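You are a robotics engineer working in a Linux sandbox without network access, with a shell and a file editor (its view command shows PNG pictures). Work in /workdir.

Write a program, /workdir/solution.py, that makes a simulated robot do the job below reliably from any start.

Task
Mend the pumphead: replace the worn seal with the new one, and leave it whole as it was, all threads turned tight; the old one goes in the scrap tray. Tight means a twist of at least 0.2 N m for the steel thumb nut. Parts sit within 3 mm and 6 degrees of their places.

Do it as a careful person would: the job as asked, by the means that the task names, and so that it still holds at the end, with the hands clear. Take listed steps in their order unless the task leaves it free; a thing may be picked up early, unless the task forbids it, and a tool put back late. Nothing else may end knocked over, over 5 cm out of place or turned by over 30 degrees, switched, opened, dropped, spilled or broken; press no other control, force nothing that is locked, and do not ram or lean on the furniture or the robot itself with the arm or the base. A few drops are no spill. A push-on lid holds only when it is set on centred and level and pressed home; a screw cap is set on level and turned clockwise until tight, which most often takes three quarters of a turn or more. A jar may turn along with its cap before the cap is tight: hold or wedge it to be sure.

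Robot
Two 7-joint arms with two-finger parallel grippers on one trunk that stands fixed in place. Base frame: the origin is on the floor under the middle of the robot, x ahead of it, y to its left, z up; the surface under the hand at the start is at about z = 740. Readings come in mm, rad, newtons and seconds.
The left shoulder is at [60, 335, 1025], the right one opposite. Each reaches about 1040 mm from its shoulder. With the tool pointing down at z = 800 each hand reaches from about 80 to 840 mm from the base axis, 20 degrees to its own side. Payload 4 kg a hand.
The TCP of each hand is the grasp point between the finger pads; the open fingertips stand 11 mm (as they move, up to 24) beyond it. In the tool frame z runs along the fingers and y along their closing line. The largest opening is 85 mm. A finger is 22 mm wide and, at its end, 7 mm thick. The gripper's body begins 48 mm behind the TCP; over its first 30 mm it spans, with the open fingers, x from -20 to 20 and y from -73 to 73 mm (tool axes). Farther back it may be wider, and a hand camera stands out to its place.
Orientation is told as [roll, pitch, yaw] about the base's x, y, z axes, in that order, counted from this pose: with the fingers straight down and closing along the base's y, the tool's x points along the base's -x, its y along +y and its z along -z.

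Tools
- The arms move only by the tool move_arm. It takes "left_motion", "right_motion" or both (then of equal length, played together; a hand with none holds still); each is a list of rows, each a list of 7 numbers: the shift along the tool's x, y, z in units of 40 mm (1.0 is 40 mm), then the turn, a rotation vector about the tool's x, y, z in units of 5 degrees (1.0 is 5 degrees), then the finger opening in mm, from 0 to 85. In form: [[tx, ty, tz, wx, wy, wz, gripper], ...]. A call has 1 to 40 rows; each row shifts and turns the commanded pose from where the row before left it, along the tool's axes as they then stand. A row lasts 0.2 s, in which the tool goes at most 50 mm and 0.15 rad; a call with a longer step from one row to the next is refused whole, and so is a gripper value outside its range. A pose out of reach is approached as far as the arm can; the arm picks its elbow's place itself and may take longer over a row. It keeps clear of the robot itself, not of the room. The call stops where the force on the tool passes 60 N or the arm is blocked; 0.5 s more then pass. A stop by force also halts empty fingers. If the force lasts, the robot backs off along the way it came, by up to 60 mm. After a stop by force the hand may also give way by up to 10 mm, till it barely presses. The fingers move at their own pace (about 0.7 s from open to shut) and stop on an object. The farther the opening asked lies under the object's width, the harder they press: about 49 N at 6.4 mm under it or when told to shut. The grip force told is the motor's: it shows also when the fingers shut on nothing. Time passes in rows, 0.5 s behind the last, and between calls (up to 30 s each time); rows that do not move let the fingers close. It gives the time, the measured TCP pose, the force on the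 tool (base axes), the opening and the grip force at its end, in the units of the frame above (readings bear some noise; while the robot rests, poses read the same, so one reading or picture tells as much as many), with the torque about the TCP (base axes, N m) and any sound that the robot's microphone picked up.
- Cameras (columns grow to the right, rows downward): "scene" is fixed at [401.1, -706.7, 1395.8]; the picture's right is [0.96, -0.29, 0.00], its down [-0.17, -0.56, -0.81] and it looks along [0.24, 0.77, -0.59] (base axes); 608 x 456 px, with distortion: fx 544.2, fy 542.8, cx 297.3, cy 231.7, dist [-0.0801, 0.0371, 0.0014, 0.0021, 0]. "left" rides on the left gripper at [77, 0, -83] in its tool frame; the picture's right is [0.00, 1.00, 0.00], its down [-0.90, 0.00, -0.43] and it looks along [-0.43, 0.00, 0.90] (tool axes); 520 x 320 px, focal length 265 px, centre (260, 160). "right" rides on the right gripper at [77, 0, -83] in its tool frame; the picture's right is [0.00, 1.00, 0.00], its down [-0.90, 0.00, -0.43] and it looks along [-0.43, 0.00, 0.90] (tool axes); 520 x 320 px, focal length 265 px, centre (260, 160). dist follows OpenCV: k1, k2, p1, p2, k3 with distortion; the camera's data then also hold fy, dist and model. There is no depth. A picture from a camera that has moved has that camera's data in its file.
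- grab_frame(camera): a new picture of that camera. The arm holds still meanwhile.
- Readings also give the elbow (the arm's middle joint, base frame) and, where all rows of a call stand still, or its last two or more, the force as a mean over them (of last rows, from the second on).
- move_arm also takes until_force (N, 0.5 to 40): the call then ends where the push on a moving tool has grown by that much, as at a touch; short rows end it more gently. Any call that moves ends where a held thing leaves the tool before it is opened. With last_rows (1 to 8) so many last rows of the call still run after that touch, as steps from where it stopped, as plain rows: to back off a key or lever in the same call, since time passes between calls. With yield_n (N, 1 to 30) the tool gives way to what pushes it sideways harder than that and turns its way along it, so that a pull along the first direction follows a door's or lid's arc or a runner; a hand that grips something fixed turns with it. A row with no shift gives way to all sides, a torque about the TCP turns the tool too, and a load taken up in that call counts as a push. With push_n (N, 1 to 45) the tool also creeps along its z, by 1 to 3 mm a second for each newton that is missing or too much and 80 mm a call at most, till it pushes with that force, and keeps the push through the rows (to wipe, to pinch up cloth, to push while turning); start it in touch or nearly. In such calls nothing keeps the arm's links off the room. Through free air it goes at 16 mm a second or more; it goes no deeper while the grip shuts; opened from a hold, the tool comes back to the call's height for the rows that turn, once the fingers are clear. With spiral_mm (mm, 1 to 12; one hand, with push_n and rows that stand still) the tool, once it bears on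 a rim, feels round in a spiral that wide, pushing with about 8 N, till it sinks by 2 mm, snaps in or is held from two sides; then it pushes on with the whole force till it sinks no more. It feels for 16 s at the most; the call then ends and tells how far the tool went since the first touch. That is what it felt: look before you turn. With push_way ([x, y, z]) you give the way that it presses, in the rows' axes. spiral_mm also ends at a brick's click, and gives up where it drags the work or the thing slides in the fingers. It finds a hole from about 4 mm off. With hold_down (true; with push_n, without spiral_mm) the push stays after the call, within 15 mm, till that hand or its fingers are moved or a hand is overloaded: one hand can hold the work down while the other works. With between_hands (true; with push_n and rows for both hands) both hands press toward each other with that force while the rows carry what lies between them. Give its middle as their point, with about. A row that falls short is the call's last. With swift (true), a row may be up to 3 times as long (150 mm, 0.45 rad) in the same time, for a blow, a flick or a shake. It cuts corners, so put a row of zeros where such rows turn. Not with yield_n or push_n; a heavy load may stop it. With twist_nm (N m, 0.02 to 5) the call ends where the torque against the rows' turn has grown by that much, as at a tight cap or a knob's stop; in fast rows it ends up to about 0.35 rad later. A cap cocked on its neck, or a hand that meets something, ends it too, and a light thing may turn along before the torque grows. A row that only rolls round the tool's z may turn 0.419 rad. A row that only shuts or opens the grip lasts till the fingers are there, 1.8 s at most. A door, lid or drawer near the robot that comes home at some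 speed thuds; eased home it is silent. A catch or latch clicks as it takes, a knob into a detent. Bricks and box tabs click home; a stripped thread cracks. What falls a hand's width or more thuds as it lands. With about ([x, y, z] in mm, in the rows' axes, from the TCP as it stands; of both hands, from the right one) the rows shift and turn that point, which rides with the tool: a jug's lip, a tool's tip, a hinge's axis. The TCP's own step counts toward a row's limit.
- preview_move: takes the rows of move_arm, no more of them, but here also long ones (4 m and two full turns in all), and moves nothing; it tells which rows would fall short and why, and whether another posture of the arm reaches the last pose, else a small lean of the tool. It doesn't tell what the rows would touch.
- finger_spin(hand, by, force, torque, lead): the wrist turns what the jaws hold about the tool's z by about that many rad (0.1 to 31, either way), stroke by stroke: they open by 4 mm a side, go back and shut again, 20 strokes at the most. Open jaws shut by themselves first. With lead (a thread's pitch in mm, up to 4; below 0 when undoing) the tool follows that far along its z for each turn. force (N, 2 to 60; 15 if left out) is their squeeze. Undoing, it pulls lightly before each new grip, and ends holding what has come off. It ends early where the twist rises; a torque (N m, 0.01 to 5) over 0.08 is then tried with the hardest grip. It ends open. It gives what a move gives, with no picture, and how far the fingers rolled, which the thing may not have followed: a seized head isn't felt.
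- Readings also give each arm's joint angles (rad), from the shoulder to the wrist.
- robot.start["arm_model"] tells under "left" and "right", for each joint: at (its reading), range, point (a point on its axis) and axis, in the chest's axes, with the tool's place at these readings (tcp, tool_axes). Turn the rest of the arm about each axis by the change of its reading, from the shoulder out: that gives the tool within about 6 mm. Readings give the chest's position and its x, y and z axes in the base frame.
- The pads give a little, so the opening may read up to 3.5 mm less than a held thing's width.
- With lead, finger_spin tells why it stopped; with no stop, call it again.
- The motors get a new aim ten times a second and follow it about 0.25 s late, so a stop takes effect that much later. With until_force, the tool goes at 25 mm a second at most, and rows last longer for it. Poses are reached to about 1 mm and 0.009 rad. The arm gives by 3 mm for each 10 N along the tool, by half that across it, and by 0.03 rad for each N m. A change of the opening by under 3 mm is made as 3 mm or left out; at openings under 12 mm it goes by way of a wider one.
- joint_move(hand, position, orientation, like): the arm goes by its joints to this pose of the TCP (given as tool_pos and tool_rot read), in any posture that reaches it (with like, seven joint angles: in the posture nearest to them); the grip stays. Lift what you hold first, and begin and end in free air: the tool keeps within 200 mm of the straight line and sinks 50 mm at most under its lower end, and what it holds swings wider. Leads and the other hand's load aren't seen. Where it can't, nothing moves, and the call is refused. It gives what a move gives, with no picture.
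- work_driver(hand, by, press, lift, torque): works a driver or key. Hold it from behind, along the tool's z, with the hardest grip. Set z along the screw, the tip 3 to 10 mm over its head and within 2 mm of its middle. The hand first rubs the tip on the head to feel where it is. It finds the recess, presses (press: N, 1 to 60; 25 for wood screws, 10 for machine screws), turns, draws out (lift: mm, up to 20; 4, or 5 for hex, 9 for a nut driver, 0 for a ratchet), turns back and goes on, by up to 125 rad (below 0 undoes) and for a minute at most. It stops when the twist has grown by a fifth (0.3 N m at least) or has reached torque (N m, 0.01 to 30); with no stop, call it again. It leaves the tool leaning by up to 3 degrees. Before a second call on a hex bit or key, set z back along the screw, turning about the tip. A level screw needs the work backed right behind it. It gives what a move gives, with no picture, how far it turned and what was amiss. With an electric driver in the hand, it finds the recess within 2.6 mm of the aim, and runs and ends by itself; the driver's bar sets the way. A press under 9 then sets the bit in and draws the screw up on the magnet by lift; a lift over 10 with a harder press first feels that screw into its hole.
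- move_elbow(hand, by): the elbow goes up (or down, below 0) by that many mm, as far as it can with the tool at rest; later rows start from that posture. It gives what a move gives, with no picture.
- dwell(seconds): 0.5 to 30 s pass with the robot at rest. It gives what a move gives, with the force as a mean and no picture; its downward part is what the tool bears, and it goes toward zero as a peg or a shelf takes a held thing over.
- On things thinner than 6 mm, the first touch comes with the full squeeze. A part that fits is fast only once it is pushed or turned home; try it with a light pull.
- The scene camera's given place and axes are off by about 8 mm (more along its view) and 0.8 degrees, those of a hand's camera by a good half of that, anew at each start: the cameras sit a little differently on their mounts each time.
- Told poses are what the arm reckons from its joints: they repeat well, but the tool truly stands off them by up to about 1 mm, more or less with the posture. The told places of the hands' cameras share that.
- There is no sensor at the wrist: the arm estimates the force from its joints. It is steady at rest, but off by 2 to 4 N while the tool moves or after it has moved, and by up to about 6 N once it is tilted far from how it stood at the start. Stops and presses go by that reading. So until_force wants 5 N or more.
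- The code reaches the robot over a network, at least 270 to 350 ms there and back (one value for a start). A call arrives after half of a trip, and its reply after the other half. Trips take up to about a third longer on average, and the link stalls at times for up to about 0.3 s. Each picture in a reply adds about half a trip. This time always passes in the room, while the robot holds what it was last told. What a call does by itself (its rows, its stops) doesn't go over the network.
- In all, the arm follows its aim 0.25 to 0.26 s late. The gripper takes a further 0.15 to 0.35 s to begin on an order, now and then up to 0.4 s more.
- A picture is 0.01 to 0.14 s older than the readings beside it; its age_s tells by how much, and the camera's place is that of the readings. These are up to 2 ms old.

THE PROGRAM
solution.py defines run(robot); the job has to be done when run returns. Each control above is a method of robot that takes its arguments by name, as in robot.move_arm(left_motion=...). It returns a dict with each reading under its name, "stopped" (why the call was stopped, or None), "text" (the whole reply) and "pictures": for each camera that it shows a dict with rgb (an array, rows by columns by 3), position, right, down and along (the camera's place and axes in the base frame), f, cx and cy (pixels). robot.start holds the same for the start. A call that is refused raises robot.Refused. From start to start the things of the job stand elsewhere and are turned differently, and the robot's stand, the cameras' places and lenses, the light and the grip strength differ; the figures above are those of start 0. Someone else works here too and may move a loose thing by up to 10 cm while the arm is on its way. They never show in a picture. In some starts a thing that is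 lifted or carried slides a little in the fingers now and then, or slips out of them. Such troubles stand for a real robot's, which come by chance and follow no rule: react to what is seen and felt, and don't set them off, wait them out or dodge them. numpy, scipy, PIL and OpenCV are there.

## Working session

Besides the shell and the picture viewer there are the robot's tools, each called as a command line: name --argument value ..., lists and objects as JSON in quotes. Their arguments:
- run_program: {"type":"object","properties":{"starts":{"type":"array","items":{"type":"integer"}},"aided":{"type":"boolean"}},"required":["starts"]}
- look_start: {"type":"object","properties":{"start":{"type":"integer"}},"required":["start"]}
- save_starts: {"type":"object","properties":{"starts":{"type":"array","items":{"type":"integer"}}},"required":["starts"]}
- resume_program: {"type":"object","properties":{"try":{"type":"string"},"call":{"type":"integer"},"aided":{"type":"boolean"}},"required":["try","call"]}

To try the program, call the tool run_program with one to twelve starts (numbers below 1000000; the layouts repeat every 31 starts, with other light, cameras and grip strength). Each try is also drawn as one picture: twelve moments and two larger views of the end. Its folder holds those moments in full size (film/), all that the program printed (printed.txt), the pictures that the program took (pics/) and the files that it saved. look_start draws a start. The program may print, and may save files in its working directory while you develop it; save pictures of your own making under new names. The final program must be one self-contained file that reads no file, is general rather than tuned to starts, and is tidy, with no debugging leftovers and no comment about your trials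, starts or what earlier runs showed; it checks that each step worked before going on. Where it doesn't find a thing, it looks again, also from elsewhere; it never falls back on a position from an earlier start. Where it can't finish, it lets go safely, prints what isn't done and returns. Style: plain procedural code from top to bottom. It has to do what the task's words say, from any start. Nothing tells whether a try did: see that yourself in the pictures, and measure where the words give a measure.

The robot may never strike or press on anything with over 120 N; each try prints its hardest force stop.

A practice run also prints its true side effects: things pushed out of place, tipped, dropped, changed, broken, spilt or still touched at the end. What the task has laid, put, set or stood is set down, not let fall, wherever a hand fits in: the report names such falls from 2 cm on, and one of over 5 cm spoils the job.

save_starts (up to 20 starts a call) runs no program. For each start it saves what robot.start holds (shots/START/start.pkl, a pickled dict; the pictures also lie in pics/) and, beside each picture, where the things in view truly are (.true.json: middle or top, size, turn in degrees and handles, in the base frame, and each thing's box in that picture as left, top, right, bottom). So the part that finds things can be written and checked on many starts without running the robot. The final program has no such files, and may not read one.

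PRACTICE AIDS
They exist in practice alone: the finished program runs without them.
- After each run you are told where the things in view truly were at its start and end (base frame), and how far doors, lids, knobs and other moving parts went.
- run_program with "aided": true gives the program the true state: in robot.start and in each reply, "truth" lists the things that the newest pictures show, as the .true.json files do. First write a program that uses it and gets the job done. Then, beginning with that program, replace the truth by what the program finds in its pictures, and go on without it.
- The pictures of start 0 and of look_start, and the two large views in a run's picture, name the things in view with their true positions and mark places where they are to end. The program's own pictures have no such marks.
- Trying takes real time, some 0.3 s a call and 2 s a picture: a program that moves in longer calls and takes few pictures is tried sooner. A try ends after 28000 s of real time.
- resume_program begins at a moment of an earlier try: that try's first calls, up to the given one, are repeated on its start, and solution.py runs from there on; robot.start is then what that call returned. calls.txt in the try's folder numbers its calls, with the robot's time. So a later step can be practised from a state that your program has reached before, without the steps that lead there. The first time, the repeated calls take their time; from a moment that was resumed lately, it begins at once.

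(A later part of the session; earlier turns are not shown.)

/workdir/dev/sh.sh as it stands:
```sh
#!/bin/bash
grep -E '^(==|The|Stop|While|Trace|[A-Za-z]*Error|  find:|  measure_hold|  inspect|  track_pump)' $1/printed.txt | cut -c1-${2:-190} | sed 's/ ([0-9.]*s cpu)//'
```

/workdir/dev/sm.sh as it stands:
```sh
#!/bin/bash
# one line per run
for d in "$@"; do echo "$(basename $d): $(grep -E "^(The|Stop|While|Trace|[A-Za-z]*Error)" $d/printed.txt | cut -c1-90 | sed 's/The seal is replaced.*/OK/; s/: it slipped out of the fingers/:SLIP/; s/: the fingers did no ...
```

run_program --starts '[115,117,120,121,122,123,124,125]' --aided true

```text
start 115: the program ran to its end; ended at 2020 s after 719 calls; force stops 0; side effects: none; picture: runs/038_start115/film.png
truly, at the start (base frame, mm): wash housing middle [688.0, -100.0, 789.0], turned -90.0 degrees; seal middle [610.0, 199.0, 749.0], turned -178.0 degrees; steel head block middle [688.0, -100.0, 811.0], turned -90.0 degrees; clamp bar middle [688.0, -100.0, 830.0], turned -90.0 degrees; steel thumb nut middle [688.0, -75.0, 842.0], turned -90.0 degrees; steel thumb nut middle [688.0, -125.0, 842.0], turned -90.0 degrees; scrap top [676.0, -259.0, 744.0], turned -115.0 degrees; scrap tray middle [676.0, -259.0, 751.0], turned -115.0 degrees
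truly, at the end (base frame, mm): wash housing middle [688.0, -100.0, 789.0], turned -90.0 degrees; steel head block middle [688.0, -99.0, 811.0], turned -90.0 degrees; clamp bar middle [688.0, -99.0, 830.0], turned 90.0 degrees; steel thumb nut middle [688.0, -75.0, 842.0], turned -51.0 degrees; steel thumb nut middle [688.0, -125.0, 842.0], turned -24.0 degrees; worn seal middle [676.0, -259.0, 748.0], turned -90.0 degrees; scrap top [676.0, -259.0, 744.0], turned -115.0 degrees; scrap tray middle [676.0, -259.0, 751.0], turned -115.0 degrees
                                                                                                                                                                                                                                                                                                                                                                                                                                                                                                                                                                                                                                                                                                                                                                                                                                                                                                                                                                                                                                                                                                                                                                                                                                                                                                                                                                                                                                                                                                                                                                                                                                                                                                                                                                                                                                                                                                                       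                                                                                                                                                                                                                                                                                                                                                                                                                                                                                                                                                                                                                                                                           .

start 117: the program ran to its end; ended at 1888 s after 674 calls; force stops 0; side effects: none; picture: runs/038_start117/film.png
truly, at the start (base frame, mm): wash housing middle [638.0, 50.0, 789.0], turned -90.0 degrees; seal middle [464.0, 236.0, 744.0], turned 76.0 degrees; steel head block middle [638.0, 50.0, 811.0], turned -90.0 degrees; clamp bar middle [638.0, 50.0, 830.0], turned -90.0 degrees; steel thumb nut middle [638.0, 75.0, 842.0], turned -90.0 degrees; steel thumb nut middle [638.0, 25.0, 842.0], turned -90.0 degrees; scrap top [651.0, -174.0, 744.0], turned -95.0 degrees; scrap tray middle [651.0, -174.0, 751.0], turned -95.0 degrees; dark parts board middle [664.0, 263.0, 746.0], turned -97.0 degrees
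truly, at the end (base frame, mm): wash housing middle [638.0, 50.0, 789.0], turned -91.0 degrees; steel head block middle [638.0, 50.0, 811.0], turned -90.0 degrees; clamp bar middle [638.0, 51.0, 830.0], turned 90.0 degrees; steel thumb nut middle [638.0, 75.0, 842.0], turned -145.0 degrees; steel thumb nut middle [638.0, 25.0, 842.0], turned 179.0 degrees; worn seal middle [651.0, -182.0, 748.0], turned -126.0 degrees; red fitting middle [452.0, 687.0, 747.0], turned 90.0 degrees; dark parts board middle [664.0, 263.0, 746.0], turned -97.0 degrees; manifold lid middle [638.0, -760.0, 768.0], turned 180.0 degrees
                                                                                                                                                                                                                                                                                                                                                                                                                                                                                                                                                                                                                                                                                                                                                                                                                                                                                                                                                                                                                                                                                                                                                                                                                                                                                                                                                                                                                                                                                                                                                                                                                                                                                                                                                                                                                                                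                                                                                                                                                                                                                                                                                                                                                                                                                                                                                                                                                                                                                                                                                                                                                  .

start 120: the program ran to its end; ended at 2194 s after 700 calls; force stops 0; side effects: none; picture: runs/038_start120/film.png
truly, at the start (base frame, mm): wash housing middle [638.0, 50.0, 789.0], turned -90.0 degrees; seal middle [492.0, 157.0, 744.0], turned 138.0 degrees; steel head block middle [638.0, 50.0, 811.0], turned -90.0 degrees; clamp bar middle [638.0, 50.0, 830.0], turned -90.0 degrees; steel thumb nut middle [638.0, 75.0, 842.0], turned -90.0 degrees; steel thumb nut middle [638.0, 25.0, 842.0], turned -90.0 degrees; scrap top [717.0, -100.0, 744.0], turned -95.0 degrees; dark parts board middle [594.0, 288.0, 746.0], turned -83.0 degrees
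truly, at the end (base frame, mm): wash housing middle [638.0, 50.0, 789.0], turned -89.0 degrees; steel head block middle [637.0, 50.0, 811.0], turned -90.0 degrees; clamp bar middle [638.0, 51.0, 830.0], turned -89.0 degrees; steel thumb nut middle [638.0, 75.0, 842.0], turned 107.0 degrees; steel thumb nut middle [638.0, 25.0, 842.0], turned 158.0 degrees; worn seal middle [716.0, -101.0, 748.0], turned -52.0 degrees; scrap top [717.0, -101.0, 744.0], turned -95.0 degrees; dark parts board middle [594.0, 288.0, 746.0], turned -83.0 degrees; red fitting middle [452.0, 687.0, 747.0], turned 90.0 degrees; manifold lid middle [638.0, -760.0, 768.0], turned 180.0 degrees
                                                                                                                                                                                                                                                                                                                                                                                                                                                                                                                                                                                                                                                                                                                                                                                                                                                                                                                                                                                                                                                                                                                                                                                                                                                                                                                                                                                                                                                                                                                                                                                                                                                                                                                                                                                         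                                                                                                                                                                                                                                                                                                                                                                                                                                                                                                                                                                                                                                                                                                                                                                                                         .

start 121: the program ran to its end; ended at 1487 s after 584 calls; force stops 0; side effects: none; picture: runs/038_start121/film.png
truly, at the start (base frame, mm): wash housing middle [638.0, 50.0, 789.0], turned -90.0 degrees; seal middle [437.0, 127.0, 744.0], turned 175.0 degrees; steel head block middle [638.0, 50.0, 811.0], turned -90.0 degrees; clamp bar middle [638.0, 50.0, 830.0], turned -90.0 degrees; steel thumb nut middle [638.0, 75.0, 842.0], turned -90.0 degrees; steel thumb nut middle [638.0, 25.0, 842.0], turned -90.0 degrees; scrap top [635.0, -129.0, 744.0], turned -87.0 degrees; dark parts board middle [557.0, 301.0, 746.0], turned -116.0 degrees; scrap tray middle [635.0, -129.0, 751.0], turned -87.0 degrees
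truly, at the end (base frame, mm): wash housing middle [638.0, 50.0, 789.0], turned -90.0 degrees; steel head block middle [638.0, 51.0, 811.0], turned -90.0 degrees; clamp bar middle [637.0, 51.0, 830.0], turned 90.0 degrees; steel thumb nut middle [638.0, 75.0, 842.0], turned 34.0 degrees; steel thumb nut middle [638.0, 25.0, 842.0], turned -173.0 degrees; worn seal middle [635.0, -127.0, 748.0], turned -105.0 degrees; scrap top [635.0, -129.0, 744.0], turned -87.0 degrees; dark parts board middle [557.0, 301.0, 746.0], turned -116.0 degrees; manifold lid middle [638.0, -760.0, 768.0], turned -180.0 degrees
                                                                                                                                                                                                                                                                                                                                                                                                                                                                                                                                                                                                                                                                                                                                                                                                                                                                                                                                                                                                                                                                                                                                                                                                                                                                                                                                                                                                                                                                                                                                                                                                                                                                                                                                                                                                                                                      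                                                                                                                                                                                                                                                                                                                                                                                                                                                                                                                                                                                                                                                                                                                                            .

start 122: the program ran to its end; ended at 2419 s after 677 calls; force stops 0; side effects: ph nut0 on the floor; picture: runs/038_start122/film.png
truly, at the start (base frame, mm): wash housing middle [688.0, 0.0, 789.0], turned -90.0 degrees; seal middle [500.0, 294.0, 744.0], turned -52.0 degrees; steel head block middle [688.0, 0.0, 811.0], turned -90.0 degrees; clamp bar middle [688.0, 0.0, 830.0], turned -90.0 degrees; steel thumb nut middle [688.0, 25.0, 842.0], turned -90.0 degrees; steel thumb nut middle [688.0, -25.0, 842.0], turned -90.0 degrees; scrap top [714.0, -142.0, 744.0], turned -79.0 degrees; dark parts board middle [713.0, 203.0, 746.0], turned -80.0 degrees; scrap tray middle [714.0, -142.0, 751.0], turned -79.0 degrees
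truly, at the end (base frame, mm): red fitting middle [502.0, 637.0, 747.0], turned 90.0 degrees
                                                                                                                                                                                                                                                                                                                                                                                                                                                                                                                                                                                                                                                                                                                                                                                                                                                                                                                                                                                                                                                                                                                                                                                                                                                                                                                                                                                                                                                                                                                                                                                                                                                                                                                                                                                                                                                                                                                                                                                                                                                                                                                                                                                                                                                                                                                                                                                              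                                                                                                                                                                                                    .

start 123: the program ran to its end; ended at 1502 s after 583 calls; force stops 0; side effects: none; picture: runs/038_start123/film.png
truly, at the start (base frame, mm): wash housing middle [638.0, 50.0, 789.0], turned -90.0 degrees; seal middle [548.0, -20.0, 744.0], turned 102.0 degrees; steel head block middle [638.0, 50.0, 811.0], turned -90.0 degrees; clamp bar middle [638.0, 50.0, 830.0], turned -90.0 degrees; steel thumb nut middle [638.0, 75.0, 842.0], turned -90.0 degrees; steel thumb nut middle [638.0, 25.0, 842.0], turned -90.0 degrees; scrap top [595.0, -138.0, 744.0], turned -81.0 degrees; scrap tray middle [595.0, -138.0, 751.0], turned -81.0 degrees; dark parts board middle [661.0, 230.0, 746.0], turned -95.0 degrees
truly, at the end (base frame, mm): wash housing middle [638.0, 50.0, 789.0], turned -90.0 degrees; steel head block middle [638.0, 51.0, 811.0], turned -90.0 degrees; clamp bar middle [637.0, 51.0, 830.0], turned -90.0 degrees; steel thumb nut middle [638.0, 75.0, 842.0], turned -68.0 degrees; steel thumb nut middle [638.0, 25.0, 842.0], turned -122.0 degrees; worn seal middle [595.0, -138.0, 748.0], turned -110.0 degrees; scrap top [595.0, -138.0, 744.0], turned -81.0 degrees; dark parts board middle [661.0, 230.0, 746.0], turned -95.0 degrees; manifold lid middle [638.0, -760.0, 768.0], turned -180.0 degrees
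                                                                                                                                                                                                                                                                                                                                                                                                                                                                                                                                                                                                                                                                                                                                                                                                                                                                                                                                                                                                                                                                                                                                                                                                                                                                                                                                                                                                                                                                                                                                                                                                                                                                                                                                                                                                                                                                                                                                                                                                                                                                                                                                                                                                                                                                                                                                                                                                                                                                                                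                                                                                                  .

start 124: the program ran to its end; ended at 1653 s after 624 calls; force stops 0; side effects: none; picture: runs/038_start124/film.png
truly, at the start (base frame, mm): wash housing middle [688.0, -50.0, 789.0], turned -90.0 degrees; seal middle [540.0, 94.0, 744.0], turned -150.0 degrees; steel head block middle [688.0, -50.0, 811.0], turned -90.0 degrees; clamp bar middle [688.0, -50.0, 830.0], turned -90.0 degrees; steel thumb nut middle [688.0, -25.0, 842.0], turned -90.0 degrees; steel thumb nut middle [688.0, -75.0, 842.0], turned -90.0 degrees; scrap top [725.0, -233.0, 744.0], turned -79.0 degrees; dark parts board middle [690.0, 191.0, 746.0], turned -97.0 degrees
truly, at the end (base frame, mm): wash housing middle [688.0, -50.0, 789.0], turned -90.0 degrees; steel head block middle [688.0, -50.0, 811.0], turned -90.0 degrees; steel thumb nut middle [688.0, -25.0, 842.0], turned -11.0 degrees; red fitting middle [502.0, 587.0, 747.0], turned 90.0 degrees
                                                                                                                                                                                                                                                                                                                                                                                                                                                                                                                                                                                                                                                                                                                                                                                                                                                                                                                                                                                                                                                                                                                                                                                                                                                                                                                                                         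                                                                                                                                                                                                                                                                                                                                                                                                                                                                                                                                                                                                                                                                                                                                                                                                                                                                                                                                                                                                                                                                                                                                                                                                                                         .

start 125: the program ran to its end; ended at 2744 s after 716 calls; force stops 0; side effects: ph nut1 on the floor; picture: runs/038_start125/film.png
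truly, at the start (base frame, mm): wash housing middle [688.0, 50.0, 789.0], turned -90.0 degrees; seal middle [588.0, 383.0, 744.0], turned -98.0 degrees; steel head block middle [688.0, 50.0, 811.0], turned -90.0 degrees; clamp bar middle [688.0, 50.0, 830.0], turned -90.0 degrees; steel thumb nut middle [688.0, 75.0, 842.0], turned -90.0 degrees; steel thumb nut middle [688.0, 25.0, 842.0], turned -90.0 degrees; scrap top [668.0, -173.0, 744.0], turned -108.0 degrees; scrap tray middle [668.0, -173.0, 751.0], turned -108.0 degrees; dark parts board middle [719.0, 308.0, 746.0], turned -92.0 degrees
truly, at the end (base frame, mm): wash housing middle [688.0, 50.0, 789.0], turned -91.0 degrees; steel head block middle [688.0, 50.0, 811.0], turned -90.0 degrees; clamp bar middle [688.0, 50.0, 830.0], turned -90.0 degrees; steel thumb nut middle [688.0, 25.0, 842.0], turned 16.0 degrees; worn seal middle [650.0, -169.0, 748.0], turned -51.0 degrees; scrap top [669.0, -174.0, 744.0], turned -108.0 degrees; dark parts board middle [719.0, 308.0, 746.0], turned -92.0 degrees
                                                                                                                                                                                                                                                                                                                                                                                                                                                                                                                                                                                                                                                                                                                                                                                                                                                                                                                                                                                                                                                                                                                                                                                                                                                                                                                                                         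                                                                                                                                                                                                                                                                                                                                                                                                                                                                                                                                                                                                                                                                                                                                                                                                                                                                                                                                                                                                                                                                                                                                                                                                                                         .
```

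```bash
cd /workdir; dev/sm.sh runs/038_*; for s in 120 121 122 123 124 125 115 117; do echo "== $s"; grep -E "DRILL drop \('(in|out)let" runs/038_start$s/printed.txt | cut -c1-160; done
```

```text
038_start115: inlet nut:SLIP. outlet nut:SLIP. new seal:SLIP. clamp bar:SLIP. clamp bar:NOGRIP. inlet nut:SLIP. OK  | none 10 oor 0 pics 125
038_start117: clamp bar:SLIP. head block:SLIP. worn seal:SLIP. head block:SLIP. clamp bar:SLIP. outlet nut:SLIP. inlet nut:SLIP. OK  | none 1 oor 0 pics 106
038_start120: inlet nut:SLIP. head block:SLIP. new seal:SLIP. clamp bar:SLIP. outlet nut:SLIP. inlet nut:SLIP. OK  | none 13 oor 0 pics 122
038_start121: clamp bar:SLIP. worn seal:SLIP. new seal:SLIP. inlet nut:SLIP. OK  | none 0 oor 0 pics 81
038_start122: outlet nut:SLIP. clamp bar:SLIP. head block:SLIP. head block:SLIP. clamp bar:SLIP. outlet nut:SLIP. inlet nut:SLIP. Stopped: the inlet nut was not found. Not done: inlet nut (seat).  | none 22 oor 0 pics 153
038_start123: inlet nut:SLIP. new seal:SLIP. clamp bar:SLIP. clamp bar:SLIP. OK  | none 1 oor 0 pics 83
038_start124: inlet nut:SLIP. outlet nut:SLIP. head block:SLIP. new seal:SLIP. clamp bar:SLIP. inlet nut:SLIP. OK  | none 0 oor 0 pics 96
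038_start125: outlet nut:SLIP. head block:SLIP. outlet nut:NOGRIP. outlet nut:SLIP. Stopped: the inlet nut was not found. Not done: inlet nut (seat).  | none 25 oor 0 pics 156
== 120
DRILL drop ('inlet nut', 'aside') at [589.9  72.4 825.8] pump [637.   49.7 739.6]
DRILL drop ('outlet nut', 'seat') at [496.  -33.2 805.5] pump [637.9  49.8 739.6]
DRILL drop ('inlet nut', 'seat') at [573.1  61.3 840.3] pump [637.   49.7 739.6]
== 121
DRILL drop ('inlet nut', 'seat') at [593.9  78.1 880.6] pump [639.9  51.4 740.2]
== 122
DRILL drop ('outlet nut', 'aside') at [600.3 -30.1 807.7] pump [688.9  -0.1 739.7]
DRILL drop ('outlet nut', 'seat') at [627.1 -28.2 840.3] pump [688.9  -0.1 739.7]
DRILL drop ('inlet nut', 'seat') at [682.3  25.4 883.9] pump [688.9   1.5 739.7]
== 123
DRILL drop ('inlet nut', 'aside') at [592.2  72.9 860.1] pump [637.3  50.  740.5]
== 124
DRILL drop ('inlet nut', 'aside') at [634.3 -22.8 856.1] pump [687.7 -49.6 740.7]
DRILL drop ('outlet nut', 'aside') at [648.5 -81.7 880.5] pump [687.7 -49.6 740.7]
DRILL drop ('inlet nut', 'seat') at [646.4 -12.3 880.3] pump [687.7 -49.6 740.7]
== 125
DRILL drop ('outlet nut', 'aside') at [622.8  21.1 807.5] pump [688.2  51.1 739.8]
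DRILL drop ('outlet nut', 'seat') at [623.   44.4 840.5] pump [688.2  51.1 739.8]
== 115
DRILL drop ('inlet nut', 'aside') at [600.3 -79.5 807.9] pump [ 688.6 -100.2  739.6]
DRILL drop ('outlet nut', 'aside') at [ 644.1 -132.1  865.9] pump [ 688.6 -100.2  739.6]
DRILL drop ('inlet nut', 'seat') at [607.  -78.6 805.1] pump [ 688.6 -100.2  739.6]
== 117
DRILL drop ('outlet nut', 'seat') at [555.1  20.2 807. ] pump [638.9  50.  739.4]
DRILL drop ('inlet nut', 'seat') at [547.4  78.8 806.1] pump [638.9  50.  739.4]
```

```bash
cd /workdir; dev/sh.sh runs/038_start125 170 | grep -v track_pump | grep -v "inspect: inlet nut None" | tail -64; grep -n "DRILL" runs/038_start125/printed.txt | cut -c1-160
```

```text
  find: head block [688.6  51.5 810.8] yaw 90.6 tilt 0/0 TRUE [688.  50. 811.] yaw -90.0 tilt 0 err [ 0.6  1.5 -0.2]
  measure_hold: head block off [ 0.1 -0.  17.1] lean 0.0 TRUE [540. 169. 794.] yaw -90.0 tilt 0 err [-0.5  1.1 -0.1]
  find: head block [539.8 169.7 754.8] yaw 90.9 tilt 0/0 TRUE [540. 168. 755.] yaw -89.0 tilt 0 err [-0.2  1.7 -0.2]
== worn seal -> tray at call 202, 574s
  find: scrap tray [ 668.3 -173.2  750.5] yaw 161.7 tilt 0/0 TRUE [ 668. -173.  751.] yaw -108.0 tilt 0 err [ 0.3 -0.2 -0.5]
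  find: worn seal [688.4  51.7 808.3] yaw 90.3 tilt 0/0 TRUE [688.  50. 808.] yaw -90.0 tilt 0 err [0.4 1.7 0.3]
  measure_hold: worn seal off [-0.7 -0.  21.9] lean 0.0 TRUE [ 649. -168.  784.] yaw -50.0 tilt 8 err [-0.6  2.  -0.6]
  find: scrap tray [ 669.  -174.2  750.5] yaw 161.9 tilt 0/0 TRUE [ 669. -174.  751.] yaw -108.0 tilt 0 err [-0.  -0.2 -0.5]
  find: worn seal [ 650.  -169.2  748.3] yaw -149.7 tilt 0/0 TRUE [ 650. -169.  748.] yaw -51.0 tilt 0 err [ 0.  -0.2  0.3]
== new seal -> seat at call 224, 631s
  find: new seal [587.4 384.5 745.1] yaw -141.8 tilt 0/0 TRUE [588. 383. 744.] yaw -98.0 tilt 0 err [-0.6  1.5  1.1]
  measure_hold: new seal off [-0.2 -0.  21.9] lean 0.0 TRUE [687.  51. 860.] yaw -161.0 tilt 1 err [-0.   0.3  0.5]
  find: new seal [688.2  51.3 808.3] yaw 90.3 tilt 0/0 TRUE [688.  50. 808.] yaw -161.0 tilt 0 err [0.2 1.3 0.3]
== head block -> seat at call 241, 678s
  find: head block [539.8 169.6 754.8] yaw 91.0 tilt 0/0 TRUE [540. 168. 755.] yaw -89.0 tilt 0 err [-0.2  1.6 -0.2]
The head block: it slipped out of the fingers.
  inspect: head block q=0.47 g=0.292 [594.9  61.8 755.7] yaw 68.3 tilt 179/140 from [595.5  61.  757. ]
  find: head block [594.9  61.8 755.7] yaw 68.3 tilt 179/140 TRUE [595.  61. 755.] yaw -112.0 tilt 180 err [-0.1  0.8  0.7]
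  find: inlet nut [589.5  80.9 747.3] yaw -149.7 tilt 0/0 TRUE [455. 148. 747.] yaw -119.0 tilt 180 err [134.5 -67.1   0.3]
  inspect: outlet nut None from [684.9  20.9 806.1]
  find: outlet nut [621.9  37.  753.5] yaw -174.4 tilt 89/96 TRUE [455. 148. 747.] yaw -119.0 tilt 180 err [ 166.9 -111.     6.5]
  find: clamp bar [570.4 -32.  744.3] yaw 90.0 tilt 0/0 TRUE [570. -32. 744.] yaw -90.0 tilt 0 err [ 0.4 -0.   0.3]
  find: worn seal [ 650.  -169.3  748.3] yaw -149.7 tilt 0/0 TRUE [ 650. -169.  748.] yaw -51.0 tilt 0 err [ 0.  -0.3  0.3]
  find: scrap tray [ 669.  -174.2  750.5] yaw 161.8 tilt 0/0 TRUE [ 669. -174.  751.] yaw -108.0 tilt 0 err [-0.  -0.2 -0.5]
  measure_hold: head block off [-0.8  0.  24.1] lean -148.7 TRUE [490.  70. 797.] yaw -135.0 tilt 106 err [-0.  -0.8  0.4]
  inspect: head block q=0.40 g=0.199 [493.6  57.1 757.1] yaw 45.9 tilt 90/136 from [493.8  57.2 756.5]
  find: head block [493.6  57.1 757.1] yaw 45.9 tilt 90/136 TRUE [494.  56. 757.] yaw -135.0 tilt 90 err [-0.4  1.1  0.1]
  measure_hold: head block off [-1.1  0.  26.1] lean -59.6 TRUE [480.  71. 797.] yaw -135.0 tilt 15 err [ 0.4 -0.9  0.5]
  inspect: head block q=0.43 g=0.208 [490.6  62.1 755.2] yaw 45.9 tilt 0/0 from [490.5  61.7 756.1]
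  find: head block [490.6  62.1 755.2] yaw 45.9 tilt 0/0 TRUE [491.  61. 755.] yaw -134.0 tilt 0 err [-0.4  1.1  0.2]
  measure_hold: head block off [ 0.4 -0.  17.1] lean 0.0 TRUE [689.  50. 871.] yaw -89.0 tilt 0 err [-0.3  0.9  0.3]
  find: head block [688.5  51.2 810.8] yaw 90.8 tilt 0/0 TRUE [688.  50. 811.] yaw -90.0 tilt 0 err [ 0.5  1.2 -0.2]
== clamp bar -> seat at call 319, 982s
  find: clamp bar [570.5 -32.1 744.3] yaw 90.2 tilt 0/0 TRUE [570. -32. 744.] yaw -90.0 tilt 0 err [ 0.5 -0.1  0.3]
  measure_hold: clamp bar off [-0.8  0.  21.7] lean 0.0 TRUE [689.  52. 861.] yaw -90.0 tilt 0 err [-0.2  1.4 -0.1]
  find: clamp bar [688.5  50.8 830.3] yaw 90.8 tilt 0/0 TRUE [688.  50. 831.] yaw -90.0 tilt 0 err [ 0.5  0.8 -0.7]
== outlet nut -> seat at call 337, 1027s
  inspect: outlet nut None from [645.2 -12.9 770.2]
  inspect: outlet nut None from [654.9  -1.3 767.3]
  inspect: outlet nut q=0.68 g=0.339 [455.4 149.7 746.6] yaw -51.0 tilt 177/128 from [454.8 149.5 744.9]
  find: outlet nut [455.4 149.7 746.6] yaw -51.0 tilt 177/128 TRUE [455. 148. 747.] yaw -119.0 tilt 180 err [ 0.4  1.7 -0.4]
  measure_hold: outlet nut off [ 4.5  0.  19.8] lean -147.5 TRUE [451. 150. 792.] yaw -129.0 tilt 105 err [-0.1 -1.  -0.4]
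  inspect: outlet nut q=0.77 g=0.322 [474.7 126.9 747.7] yaw -6.8 tilt 0/0 from [475.1 127.3 746.5]
  find: outlet nut [474.7 126.9 747.7] yaw -6.8 tilt 0/0 TRUE [475. 126. 747.] yaw -149.0 tilt 0 err [-0.3  0.9  0.7]
The outlet nut: the fingers did not close on it.
  inspect: outlet nut q=0.94 g=0.361 [511.1  75.6 748.3] yaw 140.7 tilt 0/0 from [511.2  75.8 746.2]
  find: outlet nut [511.1  75.6 748.3] yaw 140.7 tilt 0/0 TRUE [511.  74. 747.] yaw -146.0 tilt 0 err [0.1 1.6 1.3]
  find: inlet nut [589.5  80.9 747.3] yaw -149.7 tilt 0/0 TRUE [511.  74. 747.] yaw -146.0 tilt 0 err [78.5  6.9  0.3]
  find: worn seal [ 650.5 -169.7  748.3] yaw -149.7 tilt 0/0 TRUE [ 650. -169.  748.] yaw -51.0 tilt 0 err [ 0.5 -0.7  0.3]
  find: scrap tray [ 669.3 -174.1  750.5] yaw 161.9 tilt 0/0 TRUE [ 669. -174.  751.] yaw -108.0 tilt 0 err [ 0.3 -0.1 -0.5]
The outlet nut: it slipped out of the fingers.
  inspect: outlet nut None from [712.8 -14.6 766.1]
  inspect: outlet nut q=0.44 g=0.235 [589.7  60.8 747.4] yaw -2.2 tilt 178/56 from [590.9  60.4 745.3]
  find: outlet nut [589.7  60.8 747.4] yaw -2.2 tilt 178/56 TRUE [590.  60. 747.] yaw -92.0 tilt 180 err [-0.3  0.8  0.4]
  find: inlet nut [589.5  80.9 747.3] yaw -149.7 tilt 0/0 TRUE [590.  60. 747.] yaw -92.0 tilt 180 err [-0.5 20.9  0.3]
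  find: worn seal [ 650.1 -169.3  748.3] yaw -149.7 tilt 0/0 TRUE [ 650. -169.  748.] yaw -51.0 tilt 0 err [ 0.1 -0.3  0.3]
  find: scrap tray [ 669.1 -174.3  750.5] yaw 162.0 tilt 0/0 TRUE [ 669. -174.  751.] yaw -108.0 tilt 0 err [ 0.1 -0.3 -0.5]
  measure_hold: outlet nut off [ 8.  -0.  20.4] lean -152.2 TRUE [590.  20. 794.] yaw -119.0 tilt 105 err [0.6 0.3 1.1]
  inspect: outlet nut q=0.67 g=0.253 [567.1 -18.5 747.3] yaw 1.8 tilt 0/0 from [567.8 -20.7 743.6]
  find: outlet nut [567.1 -18.5 747.3] yaw 1.8 tilt 0/0 TRUE [567. -18. 747.] yaw 54.0 tilt 0 err [ 0.1 -0.5  0.3]
  measure_hold: outlet nut off [-2.5  0.  19.8] lean 0.0 TRUE [689.  27. 864.] yaw 53.0 tilt 1 err [ 0.7  1.6 -0.2]
  find: outlet nut [688.2  26.1 842.3] yaw 90.3 tilt 0/0 TRUE [688.  25. 842.] yaw 16.0 tilt 0 err [0.2 1.1 0.3]
== inlet nut -> seat at call 541, 1762s
Stopped: the inlet nut was not found. Not done: inlet nut (seat).
228:DRILL drop ('outlet nut', 'aside') at [622.8  21.1 807.5] pump [688.2  51.1 739.8]
456:DRILL drop ('head block', 'seat') at [672.6  63.  888.5] pump [688.2  51.1 739.8]
828:DRILL drop ('outlet nut', 'seat') at [623.   44.4 840.5] pump [688.2  51.1 739.8]
```

```bash
cd /workdir; cp dev/main.py solution.py; grep -nE "open\(|pickle|truth|imwrite|import " solution.py; grep -n "print(" solution.py
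```

```text
11:from itertools import product
12:from types import SimpleNamespace
14:import cv2
15:import numpy as np
16:from scipy.ndimage import maximum_filter1d
17:from scipy.optimize import least_squares
18:from scipy.spatial.distance import cdist
19:from scipy.spatial.transform import Rotation
661:def lies_in_the_open(name, centre):
672:        trust = 1.6 if name in NUTS and lies_in_the_open(name, found.place[0]) else 1.0
210:def footprint(points):
219:    return footprint(place[0] + corners @ place[1].T)
237:        under = footprint(points)
1300:            print(f"The {name}: {mishap}.")
1316:            print(f"While withdrawing: {mishap}.")
1346:        print("The seal is replaced, the nuts are tight and the worn seal lies in the scrap tray.")
1348:        print(f"Stopped: {trouble}. Not done: " + ", ".join(f"{name} ({goal})" for name, goal in steps) + ".")
```

run_program --starts '[217,218,219,220,221,222,223,224,225,226,227,228]' --aided false

```text
start 217: the program ran to its end; ended at 1243 s after 517 calls; force stops 0; side effects: none; picture: runs/039_start217/film.png
truly, at the start (base frame, mm): wash housing middle [688.0, -50.0, 789.0], turned -90.0 degrees; seal middle [540.0, 94.0, 744.0], turned -150.0 degrees; steel head block middle [688.0, -50.0, 811.0], turned -90.0 degrees; clamp bar middle [688.0, -50.0, 830.0], turned -90.0 degrees; steel thumb nut middle [688.0, -25.0, 842.0], turned -90.0 degrees; steel thumb nut middle [688.0, -75.0, 842.0], turned -90.0 degrees; scrap top [725.0, -233.0, 744.0], turned -79.0 degrees; dark parts board middle [690.0, 191.0, 746.0], turned -97.0 degrees; scrap tray middle [725.0, -233.0, 751.0], turned -79.0 degrees
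truly, at the end (base frame, mm): wash housing middle [688.0, -50.0, 789.0], turned -90.0 degrees; backup ring middle [688.0, -50.0, 800.0], turned -91.0 degrees; seal middle [688.0, -50.0, 808.0], turned 161.0 degrees; clamp bar middle [688.0, -50.0, 830.0], turned -90.0 degrees; steel thumb nut middle [688.0, -25.0, 842.0], turned -144.0 degrees; steel thumb nut middle [688.0, -75.0, 842.0], turned -79.0 degrees; worn seal middle [725.0, -232.0, 748.0], turned -90.0 degrees; scrap top [725.0, -233.0, 744.0], turned -79.0 degrees; red fitting middle [502.0, 587.0, 747.0], turned 90.0 degrees
The new seal: it slipped out of the fingers.
The clamp bar: it slipped out of the fingers.
The seal is replaced, the nuts are tight and the worn seal lies in the scrap tray.

start 218: the program ran to its end; ended at 1267 s after 478 calls; force stops 0; side effects: none; picture: runs/039_start218/film.png
truly, at the start (base frame, mm): wash housing middle [688.0, 50.0, 789.0], turned -90.0 degrees; seal middle [587.0, 384.0, 744.0], turned -98.0 degrees; steel head block middle [688.0, 50.0, 811.0], turned -90.0 degrees; clamp bar middle [688.0, 50.0, 830.0], turned -90.0 degrees; steel thumb nut middle [688.0, 75.0, 842.0], turned -90.0 degrees; steel thumb nut middle [688.0, 25.0, 842.0], turned -90.0 degrees; scrap top [668.0, -173.0, 744.0], turned -108.0 degrees; scrap tray middle [668.0, -173.0, 751.0], turned -108.0 degrees; dark parts board middle [719.0, 308.0, 746.0], turned -92.0 degrees
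truly, at the end (base frame, mm): wash housing middle [688.0, 50.0, 789.0], turned -90.0 degrees; steel head block middle [688.0, 50.0, 811.0], turned -89.0 degrees; clamp bar middle [688.0, 51.0, 830.0], turned -89.0 degrees; steel thumb nut middle [688.0, 75.0, 842.0], turned 34.0 degrees; steel thumb nut middle [688.0, 25.0, 842.0], turned 119.0 degrees; worn seal middle [649.0, -168.0, 748.0], turned -51.0 degrees; scrap top [669.0, -174.0, 744.0], turned -108.0 degrees; dark parts board middle [719.0, 308.0, 746.0], turned -92.0 degrees
The inlet nut: it slipped out of the fingers.
The seal is replaced, the nuts are tight and the worn seal lies in the scrap tray.

start 219: the program ran to its end; ended at 1287 s after 524 calls; force stops 0; side effects: none; picture: runs/039_start219/film.png
truly, at the start (base frame, mm): wash housing middle [688.0, -100.0, 789.0], turned -90.0 degrees; seal middle [747.0, 271.0, 744.0], turned -177.0 degrees; steel head block middle [688.0, -100.0, 811.0], turned -90.0 degrees; clamp bar middle [688.0, -100.0, 830.0], turned -90.0 degrees; steel thumb nut middle [688.0, -75.0, 842.0], turned -90.0 degrees; steel thumb nut middle [688.0, -125.0, 842.0], turned -90.0 degrees; scrap top [683.0, -315.0, 744.0], turned -72.0 degrees; scrap tray middle [683.0, -315.0, 751.0], turned -72.0 degrees; dark parts board middle [634.0, 114.0, 746.0], turned -110.0 degrees
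truly, at the end (base frame, mm): seal middle [688.0, -100.0, 808.0], turned -64.0 degrees; worn seal middle [684.0, -315.0, 748.0], turned -90.0 degrees; scrap top [683.0, -315.0, 744.0], turned -72.0 degrees; scrap tray middle [683.0, -315.0, 751.0], turned -72.0 degrees
The new seal: it slipped out of the fingers.
The seal is replaced, the nuts are tight and the worn seal lies in the scrap tray.

start 220: the program ran to its end; ended at 1163 s after 458 calls; force stops 0; side effects: none; picture: runs/039_start220/film.png
truly, at the start (base frame, mm): wash housing middle [638.0, 150.0, 789.0], turned -90.0 degrees; seal middle [745.0, 174.0, 744.0], turned 38.0 degrees; steel head block middle [638.0, 150.0, 811.0], turned -90.0 degrees; clamp bar middle [638.0, 150.0, 830.0], turned -90.0 degrees; steel thumb nut middle [638.0, 175.0, 842.0], turned -90.0 degrees; steel thumb nut middle [638.0, 125.0, 842.0], turned -90.0 degrees; scrap top [672.0, -69.0, 744.0], turned -54.0 degrees; dark parts board middle [535.0, 335.0, 746.0], turned -85.0 degrees; scrap tray middle [672.0, -69.0, 751.0], turned -54.0 degrees
truly, at the end (base frame, mm): wash housing middle [638.0, 150.0, 789.0], turned -90.0 degrees; steel head block middle [639.0, 151.0, 811.0], turned -90.0 degrees; clamp bar middle [638.0, 150.0, 830.0], turned -90.0 degrees; steel thumb nut middle [638.0, 175.0, 842.0], turned -168.0 degrees; steel thumb nut middle [638.0, 125.0, 842.0], turned 96.0 degrees; worn seal middle [673.0, -71.0, 748.0], turned -67.0 degrees; scrap top [672.0, -69.0, 744.0], turned -54.0 degrees; dark parts board middle [535.0, 335.0, 746.0], turned -85.0 degrees; manifold lid middle [638.0, -660.0, 768.0], turned -180.0 degrees
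The outlet nut: the fingers did not close on it.
The seal is replaced, the nuts are tight and the worn seal lies in the scrap tray.

start 221: the program ran to its end; ended at 1182 s after 487 calls; force stops 0; side effects: none; picture: runs/039_start221/film.png
truly, at the start (base frame, mm): wash housing middle [638.0, 50.0, 789.0], turned -90.0 degrees; seal middle [682.0, 241.0, 752.0], turned -39.0 degrees; steel head block middle [638.0, 50.0, 811.0], turned -90.0 degrees; clamp bar middle [638.0, 50.0, 830.0], turned -90.0 degrees; steel thumb nut middle [638.0, 75.0, 842.0], turned -90.0 degrees; steel thumb nut middle [638.0, 25.0, 842.0], turned -90.0 degrees; scrap top [611.0, -172.0, 744.0], turned -86.0 degrees; scrap tray middle [611.0, -172.0, 751.0], turned -86.0 degrees; dark parts board middle [664.0, 294.0, 746.0], turned -107.0 degrees
truly, at the end (base frame, mm): wash housing middle [638.0, 50.0, 789.0], turned -90.0 degrees; steel head block middle [638.0, 50.0, 811.0], turned -90.0 degrees; clamp bar middle [638.0, 50.0, 830.0], turned -90.0 degrees; steel thumb nut middle [638.0, 75.0, 842.0], turned -5.0 degrees; steel thumb nut middle [638.0, 25.0, 842.0], turned -170.0 degrees; worn seal middle [609.0, -169.0, 753.0], turned -171.0 degrees; scrap top [611.0, -171.0, 744.0], turned -86.0 degrees; red fitting middle [452.0, 687.0, 747.0], turned 90.0 degrees; dark parts board middle [664.0, 294.0, 746.0], turned -107.0 degrees; scrap tray middle [611.0, -171.0, 751.0], turned -86.0 degrees; manifold lid middle [638.0, -760.0, 768.0], turned 180.0 degrees
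The worn seal: it slipped out of the fingers.
The seal is replaced, the nuts are tight and the worn seal lies in the scrap tray.

start 222: the program ran to its end; ended at 1155 s after 480 calls; force stops 0; side effects: none; picture: runs/039_start222/film.png
truly, at the start (base frame, mm): wash housing middle [638.0, -50.0, 789.0], turned -90.0 degrees; seal middle [646.0, 189.0, 752.0], turned -119.0 degrees; steel head block middle [638.0, -50.0, 811.0], turned -90.0 degrees; clamp bar middle [638.0, -50.0, 830.0], turned -90.0 degrees; steel thumb nut middle [638.0, -25.0, 842.0], turned -90.0 degrees; steel thumb nut middle [638.0, -75.0, 842.0], turned -90.0 degrees; scrap top [616.0, -232.0, 744.0], turned -55.0 degrees; scrap tray middle [616.0, -232.0, 751.0], turned -55.0 degrees; dark parts board middle [591.0, 164.0, 746.0], turned -54.0 degrees
truly, at the end (base frame, mm): wash housing middle [639.0, -50.0, 789.0], turned -90.0 degrees; backup ring middle [638.0, -50.0, 800.0], turned -90.0 degrees; seal middle [638.0, -50.0, 808.0], turned -104.0 degrees; clamp bar middle [639.0, -50.0, 830.0], turned -90.0 degrees; steel thumb nut middle [638.0, -25.0, 842.0], turned -158.0 degrees; steel thumb nut middle [638.0, -75.0, 842.0], turned -122.0 degrees; worn seal middle [617.0, -231.0, 748.0], turned -89.0 degrees; scrap tray middle [616.0, -232.0, 751.0], turned -55.0 degrees; dark parts board middle [591.0, 164.0, 746.0], turned -54.0 degrees
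The head block: it slipped out of the fingers.
The seal is replaced, the nuts are tight and the worn seal lies in the scrap tray.

start 223: the program ran to its end; ended at 1084 s after 461 calls; force stops 0; side effects: none; picture: runs/039_start223/film.png
truly, at the start (base frame, mm): wash housing middle [638.0, -100.0, 789.0], turned -90.0 degrees; seal middle [707.0, 6.0, 744.0], turned 85.0 degrees; steel head block middle [638.0, -100.0, 811.0], turned -90.0 degrees; clamp bar middle [638.0, -100.0, 830.0], turned -90.0 degrees; steel thumb nut middle [638.0, -75.0, 842.0], turned -90.0 degrees; steel thumb nut middle [638.0, -125.0, 842.0], turned -90.0 degrees; scrap top [671.0, -249.0, 744.0], turned -87.0 degrees; dark parts board middle [590.0, 113.0, 746.0], turned -93.0 degrees; scrap tray middle [671.0, -249.0, 751.0], turned -87.0 degrees
truly, at the end (base frame, mm): seal middle [638.0, -99.0, 808.0], turned 67.0 degrees; worn seal middle [671.0, -248.0, 748.0], turned -105.0 degrees; scrap top [671.0, -249.0, 744.0], turned -87.0 degrees; scrap tray middle [671.0, -249.0, 751.0], turned -87.0 degrees
The seal is replaced, the nuts are tight and the worn seal lies in the scrap tray.

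start 224: the program ran to its end; ended at 1173 s after 463 calls; force stops 0; side effects: none; picture: runs/039_start224/film.png
truly, at the start (base frame, mm): wash housing middle [638.0, 50.0, 789.0], turned -90.0 degrees; seal middle [485.0, 47.0, 744.0], turned 61.0 degrees; steel head block middle [638.0, 50.0, 811.0], turned -90.0 degrees; clamp bar middle [638.0, 50.0, 830.0], turned -90.0 degrees; steel thumb nut middle [638.0, 75.0, 842.0], turned -90.0 degrees; steel thumb nut middle [638.0, 25.0, 842.0], turned -90.0 degrees; scrap top [611.0, -161.0, 744.0], turned -79.0 degrees; scrap tray middle [611.0, -161.0, 751.0], turned -79.0 degrees; dark parts board middle [623.0, 305.0, 746.0], turned -118.0 degrees
truly, at the end (base frame, mm): wash housing middle [638.0, 50.0, 789.0], turned -90.0 degrees; steel head block middle [638.0, 50.0, 811.0], turned -90.0 degrees; clamp bar middle [637.0, 50.0, 830.0], turned -90.0 degrees; steel thumb nut middle [638.0, 75.0, 842.0], turned -141.0 degrees; steel thumb nut middle [638.0, 25.0, 842.0], turned -169.0 degrees; worn seal middle [611.0, -162.0, 748.0], turned -91.0 degrees; scrap top [611.0, -161.0, 744.0], turned -79.0 degrees; red fitting middle [452.0, 687.0, 747.0], turned 90.0 degrees; dark parts board middle [623.0, 305.0, 746.0], turned -118.0 degrees; manifold lid middle [638.0, -760.0, 768.0], turned 180.0 degrees; scrap tray middle [611.0, -161.0, 751.0], turned -79.0 degrees
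The seal is replaced, the nuts are tight and the worn seal lies in the scrap tray.

start 225: the program ran to its end; ended at 1082 s after 476 calls; force stops 0; side effects: none; picture: runs/039_start225/film.png
truly, at the start (base frame, mm): wash housing middle [638.0, -100.0, 789.0], turned -90.0 degrees; seal middle [508.0, -143.0, 744.0], turned 161.0 degrees; steel head block middle [638.0, -100.0, 811.0], turned -90.0 degrees; clamp bar middle [638.0, -100.0, 830.0], turned -90.0 degrees; steel thumb nut middle [638.0, -75.0, 842.0], turned -90.0 degrees; steel thumb nut middle [638.0, -125.0, 842.0], turned -90.0 degrees; scrap top [604.0, -263.0, 744.0], turned -77.0 degrees; scrap tray middle [604.0, -263.0, 751.0], turned -77.0 degrees; dark parts board middle [544.0, 141.0, 746.0], turned -105.0 degrees
truly, at the end (base frame, mm): wash housing middle [638.0, -100.0, 789.0], turned -90.0 degrees; seal middle [638.0, -100.0, 808.0], turned 162.0 degrees; steel head block middle [638.0, -100.0, 811.0], turned -90.0 degrees; clamp bar middle [638.0, -99.0, 830.0], turned -90.0 degrees; steel thumb nut middle [638.0, -75.0, 842.0], turned -179.0 degrees; steel thumb nut middle [638.0, -125.0, 842.0], turned -133.0 degrees; worn seal middle [603.0, -261.0, 748.0], turned -90.0 degrees; scrap top [604.0, -263.0, 744.0], turned -77.0 degrees; scrap tray middle [604.0, -263.0, 751.0], turned -77.0 degrees; dark parts board middle [544.0, 141.0, 746.0], turned -105.0 degrees
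The seal is replaced, the nuts are tight and the worn seal lies in the scrap tray.

start 226: the program ran to its end; ended at 1110 s after 453 calls; force stops 0; side effects: none; picture: runs/039_start226/film.png
truly, at the start (base frame, mm): wash housing middle [638.0, 50.0, 789.0], turned -90.0 degrees; seal middle [587.0, 36.0, 749.0], turned 87.0 degrees; steel head block middle [638.0, 50.0, 811.0], turned -90.0 degrees; clamp bar middle [638.0, 50.0, 830.0], turned -90.0 degrees; steel thumb nut middle [638.0, 75.0, 842.0], turned -90.0 degrees; steel thumb nut middle [638.0, 25.0, 842.0], turned -90.0 degrees; scrap top [611.0, -88.0, 744.0], turned -88.0 degrees; dark parts board middle [506.0, 282.0, 746.0], turned -128.0 degrees; scrap tray middle [611.0, -88.0, 751.0], turned -88.0 degrees; pump leaflet middle [858.0, 69.0, 873.0], turned -90.0 degrees
truly, at the end (base frame, mm): wash housing middle [638.0, 50.0, 789.0], turned -90.0 degrees; steel head block middle [639.0, 50.0, 811.0], turned -90.0 degrees; clamp bar middle [638.0, 50.0, 830.0], turned -89.0 degrees; steel thumb nut middle [638.0, 75.0, 842.0], turned -177.0 degrees; steel thumb nut middle [638.0, 25.0, 842.0], turned -141.0 degrees; worn seal middle [610.0, -90.0, 748.0], turned -90.0 degrees; scrap top [611.0, -88.0, 744.0], turned -88.0 degrees; dark parts board middle [506.0, 282.0, 746.0], turned -128.0 degrees; manifold lid middle [638.0, -760.0, 768.0], turned -180.0 degrees
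The seal is replaced, the nuts are tight and the worn seal lies in the scrap tray.

start 227: the program ran to its end; ended at 1128 s after 453 calls; force stops 0; side effects: none; picture: runs/039_start227/film.png
truly, at the start (base frame, mm): wash housing middle [688.0, -100.0, 789.0], turned -90.0 degrees; seal middle [644.0, -111.0, 752.0], turned 69.0 degrees; steel head block middle [688.0, -100.0, 811.0], turned -90.0 degrees; clamp bar middle [688.0, -100.0, 830.0], turned -90.0 degrees; steel thumb nut middle [688.0, -75.0, 842.0], turned -90.0 degrees; steel thumb nut middle [688.0, -125.0, 842.0], turned -90.0 degrees; scrap top [658.0, -276.0, 744.0], turned -60.0 degrees; scrap tray middle [658.0, -276.0, 751.0], turned -60.0 degrees; dark parts board middle [711.0, 136.0, 746.0], turned -98.0 degrees
truly, at the end (base frame, mm): wash housing middle [688.0, -100.0, 789.0], turned -90.0 degrees; steel head block middle [688.0, -100.0, 811.0], turned -89.0 degrees; clamp bar middle [688.0, -100.0, 830.0], turned -89.0 degrees; steel thumb nut middle [688.0, -75.0, 842.0], turned -155.0 degrees; steel thumb nut middle [688.0, -125.0, 842.0], turned -78.0 degrees; worn seal middle [657.0, -275.0, 748.0], turned -90.0 degrees; scrap top [658.0, -276.0, 744.0], turned -60.0 degrees; scrap tray middle [658.0, -276.0, 751.0], turned -60.0 degrees
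The seal is replaced, the nuts are tight and the worn seal lies in the scrap tray.

start 228: the program ran to its end; ended at 1121 s after 471 calls; force stops 0; side effects: none; picture: runs/039_start228/film.png
truly, at the start (base frame, mm): wash housing middle [688.0, -100.0, 789.0], turned -90.0 degrees; seal middle [551.0, 249.0, 744.0], turned 117.0 degrees; steel head block middle [688.0, -100.0, 811.0], turned -90.0 degrees; clamp bar middle [688.0, -100.0, 830.0], turned -90.0 degrees; steel thumb nut middle [688.0, -75.0, 842.0], turned -90.0 degrees; steel thumb nut middle [688.0, -125.0, 842.0], turned -90.0 degrees; scrap top [633.0, -288.0, 744.0], turned -74.0 degrees; scrap tray middle [633.0, -288.0, 751.0], turned -74.0 degrees; dark parts board middle [618.0, 90.0, 746.0], turned -85.0 degrees
truly, at the end (base frame, mm): seal middle [688.0, -100.0, 808.0], turned 102.0 degrees; worn seal middle [633.0, -288.0, 748.0], turned -114.0 degrees; scrap top [633.0, -288.0, 744.0], turned -74.0 degrees; red fitting middle [502.0, 537.0, 747.0], turned 90.0 degrees; scrap tray middle [633.0, -288.0, 751.0], turned -74.0 degrees
The seal is replaced, the nuts are tight and the worn seal lies in the scrap tray.
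```

```bash
cd /workdir; cat > dev/endpics.py <<'E'
import sys,glob,cv2,numpy as np
rows=[]
for r in sys.argv[2:]:
    fs=sorted(glob.glob(f'{r}/pics/*.png'),key=lambda f:int(f.split('/')[-1].split('_')[0]))
    ims=[cv2.imread(f) for f in (fs[-3],fs[-1])]
    ims=[i[:260,110:410] for i in ims]
    im=np.hstack(ims).copy(); cv2.putText(im,r[-3:],(4,20),0,0.7,(0,0,255),2); rows.append(im)
while len(rows)%2: rows.append(rows[0]*0)
cv2.imwrite(sys.argv[1],np.vstack([np.hstack(rows[i:i+2]) for i in range(0,len(rows),2)]))
E
python3 dev/endpics.py dev/end.png runs/039_start{217,219,221,222,223,228}
```

```text
(no output)
```

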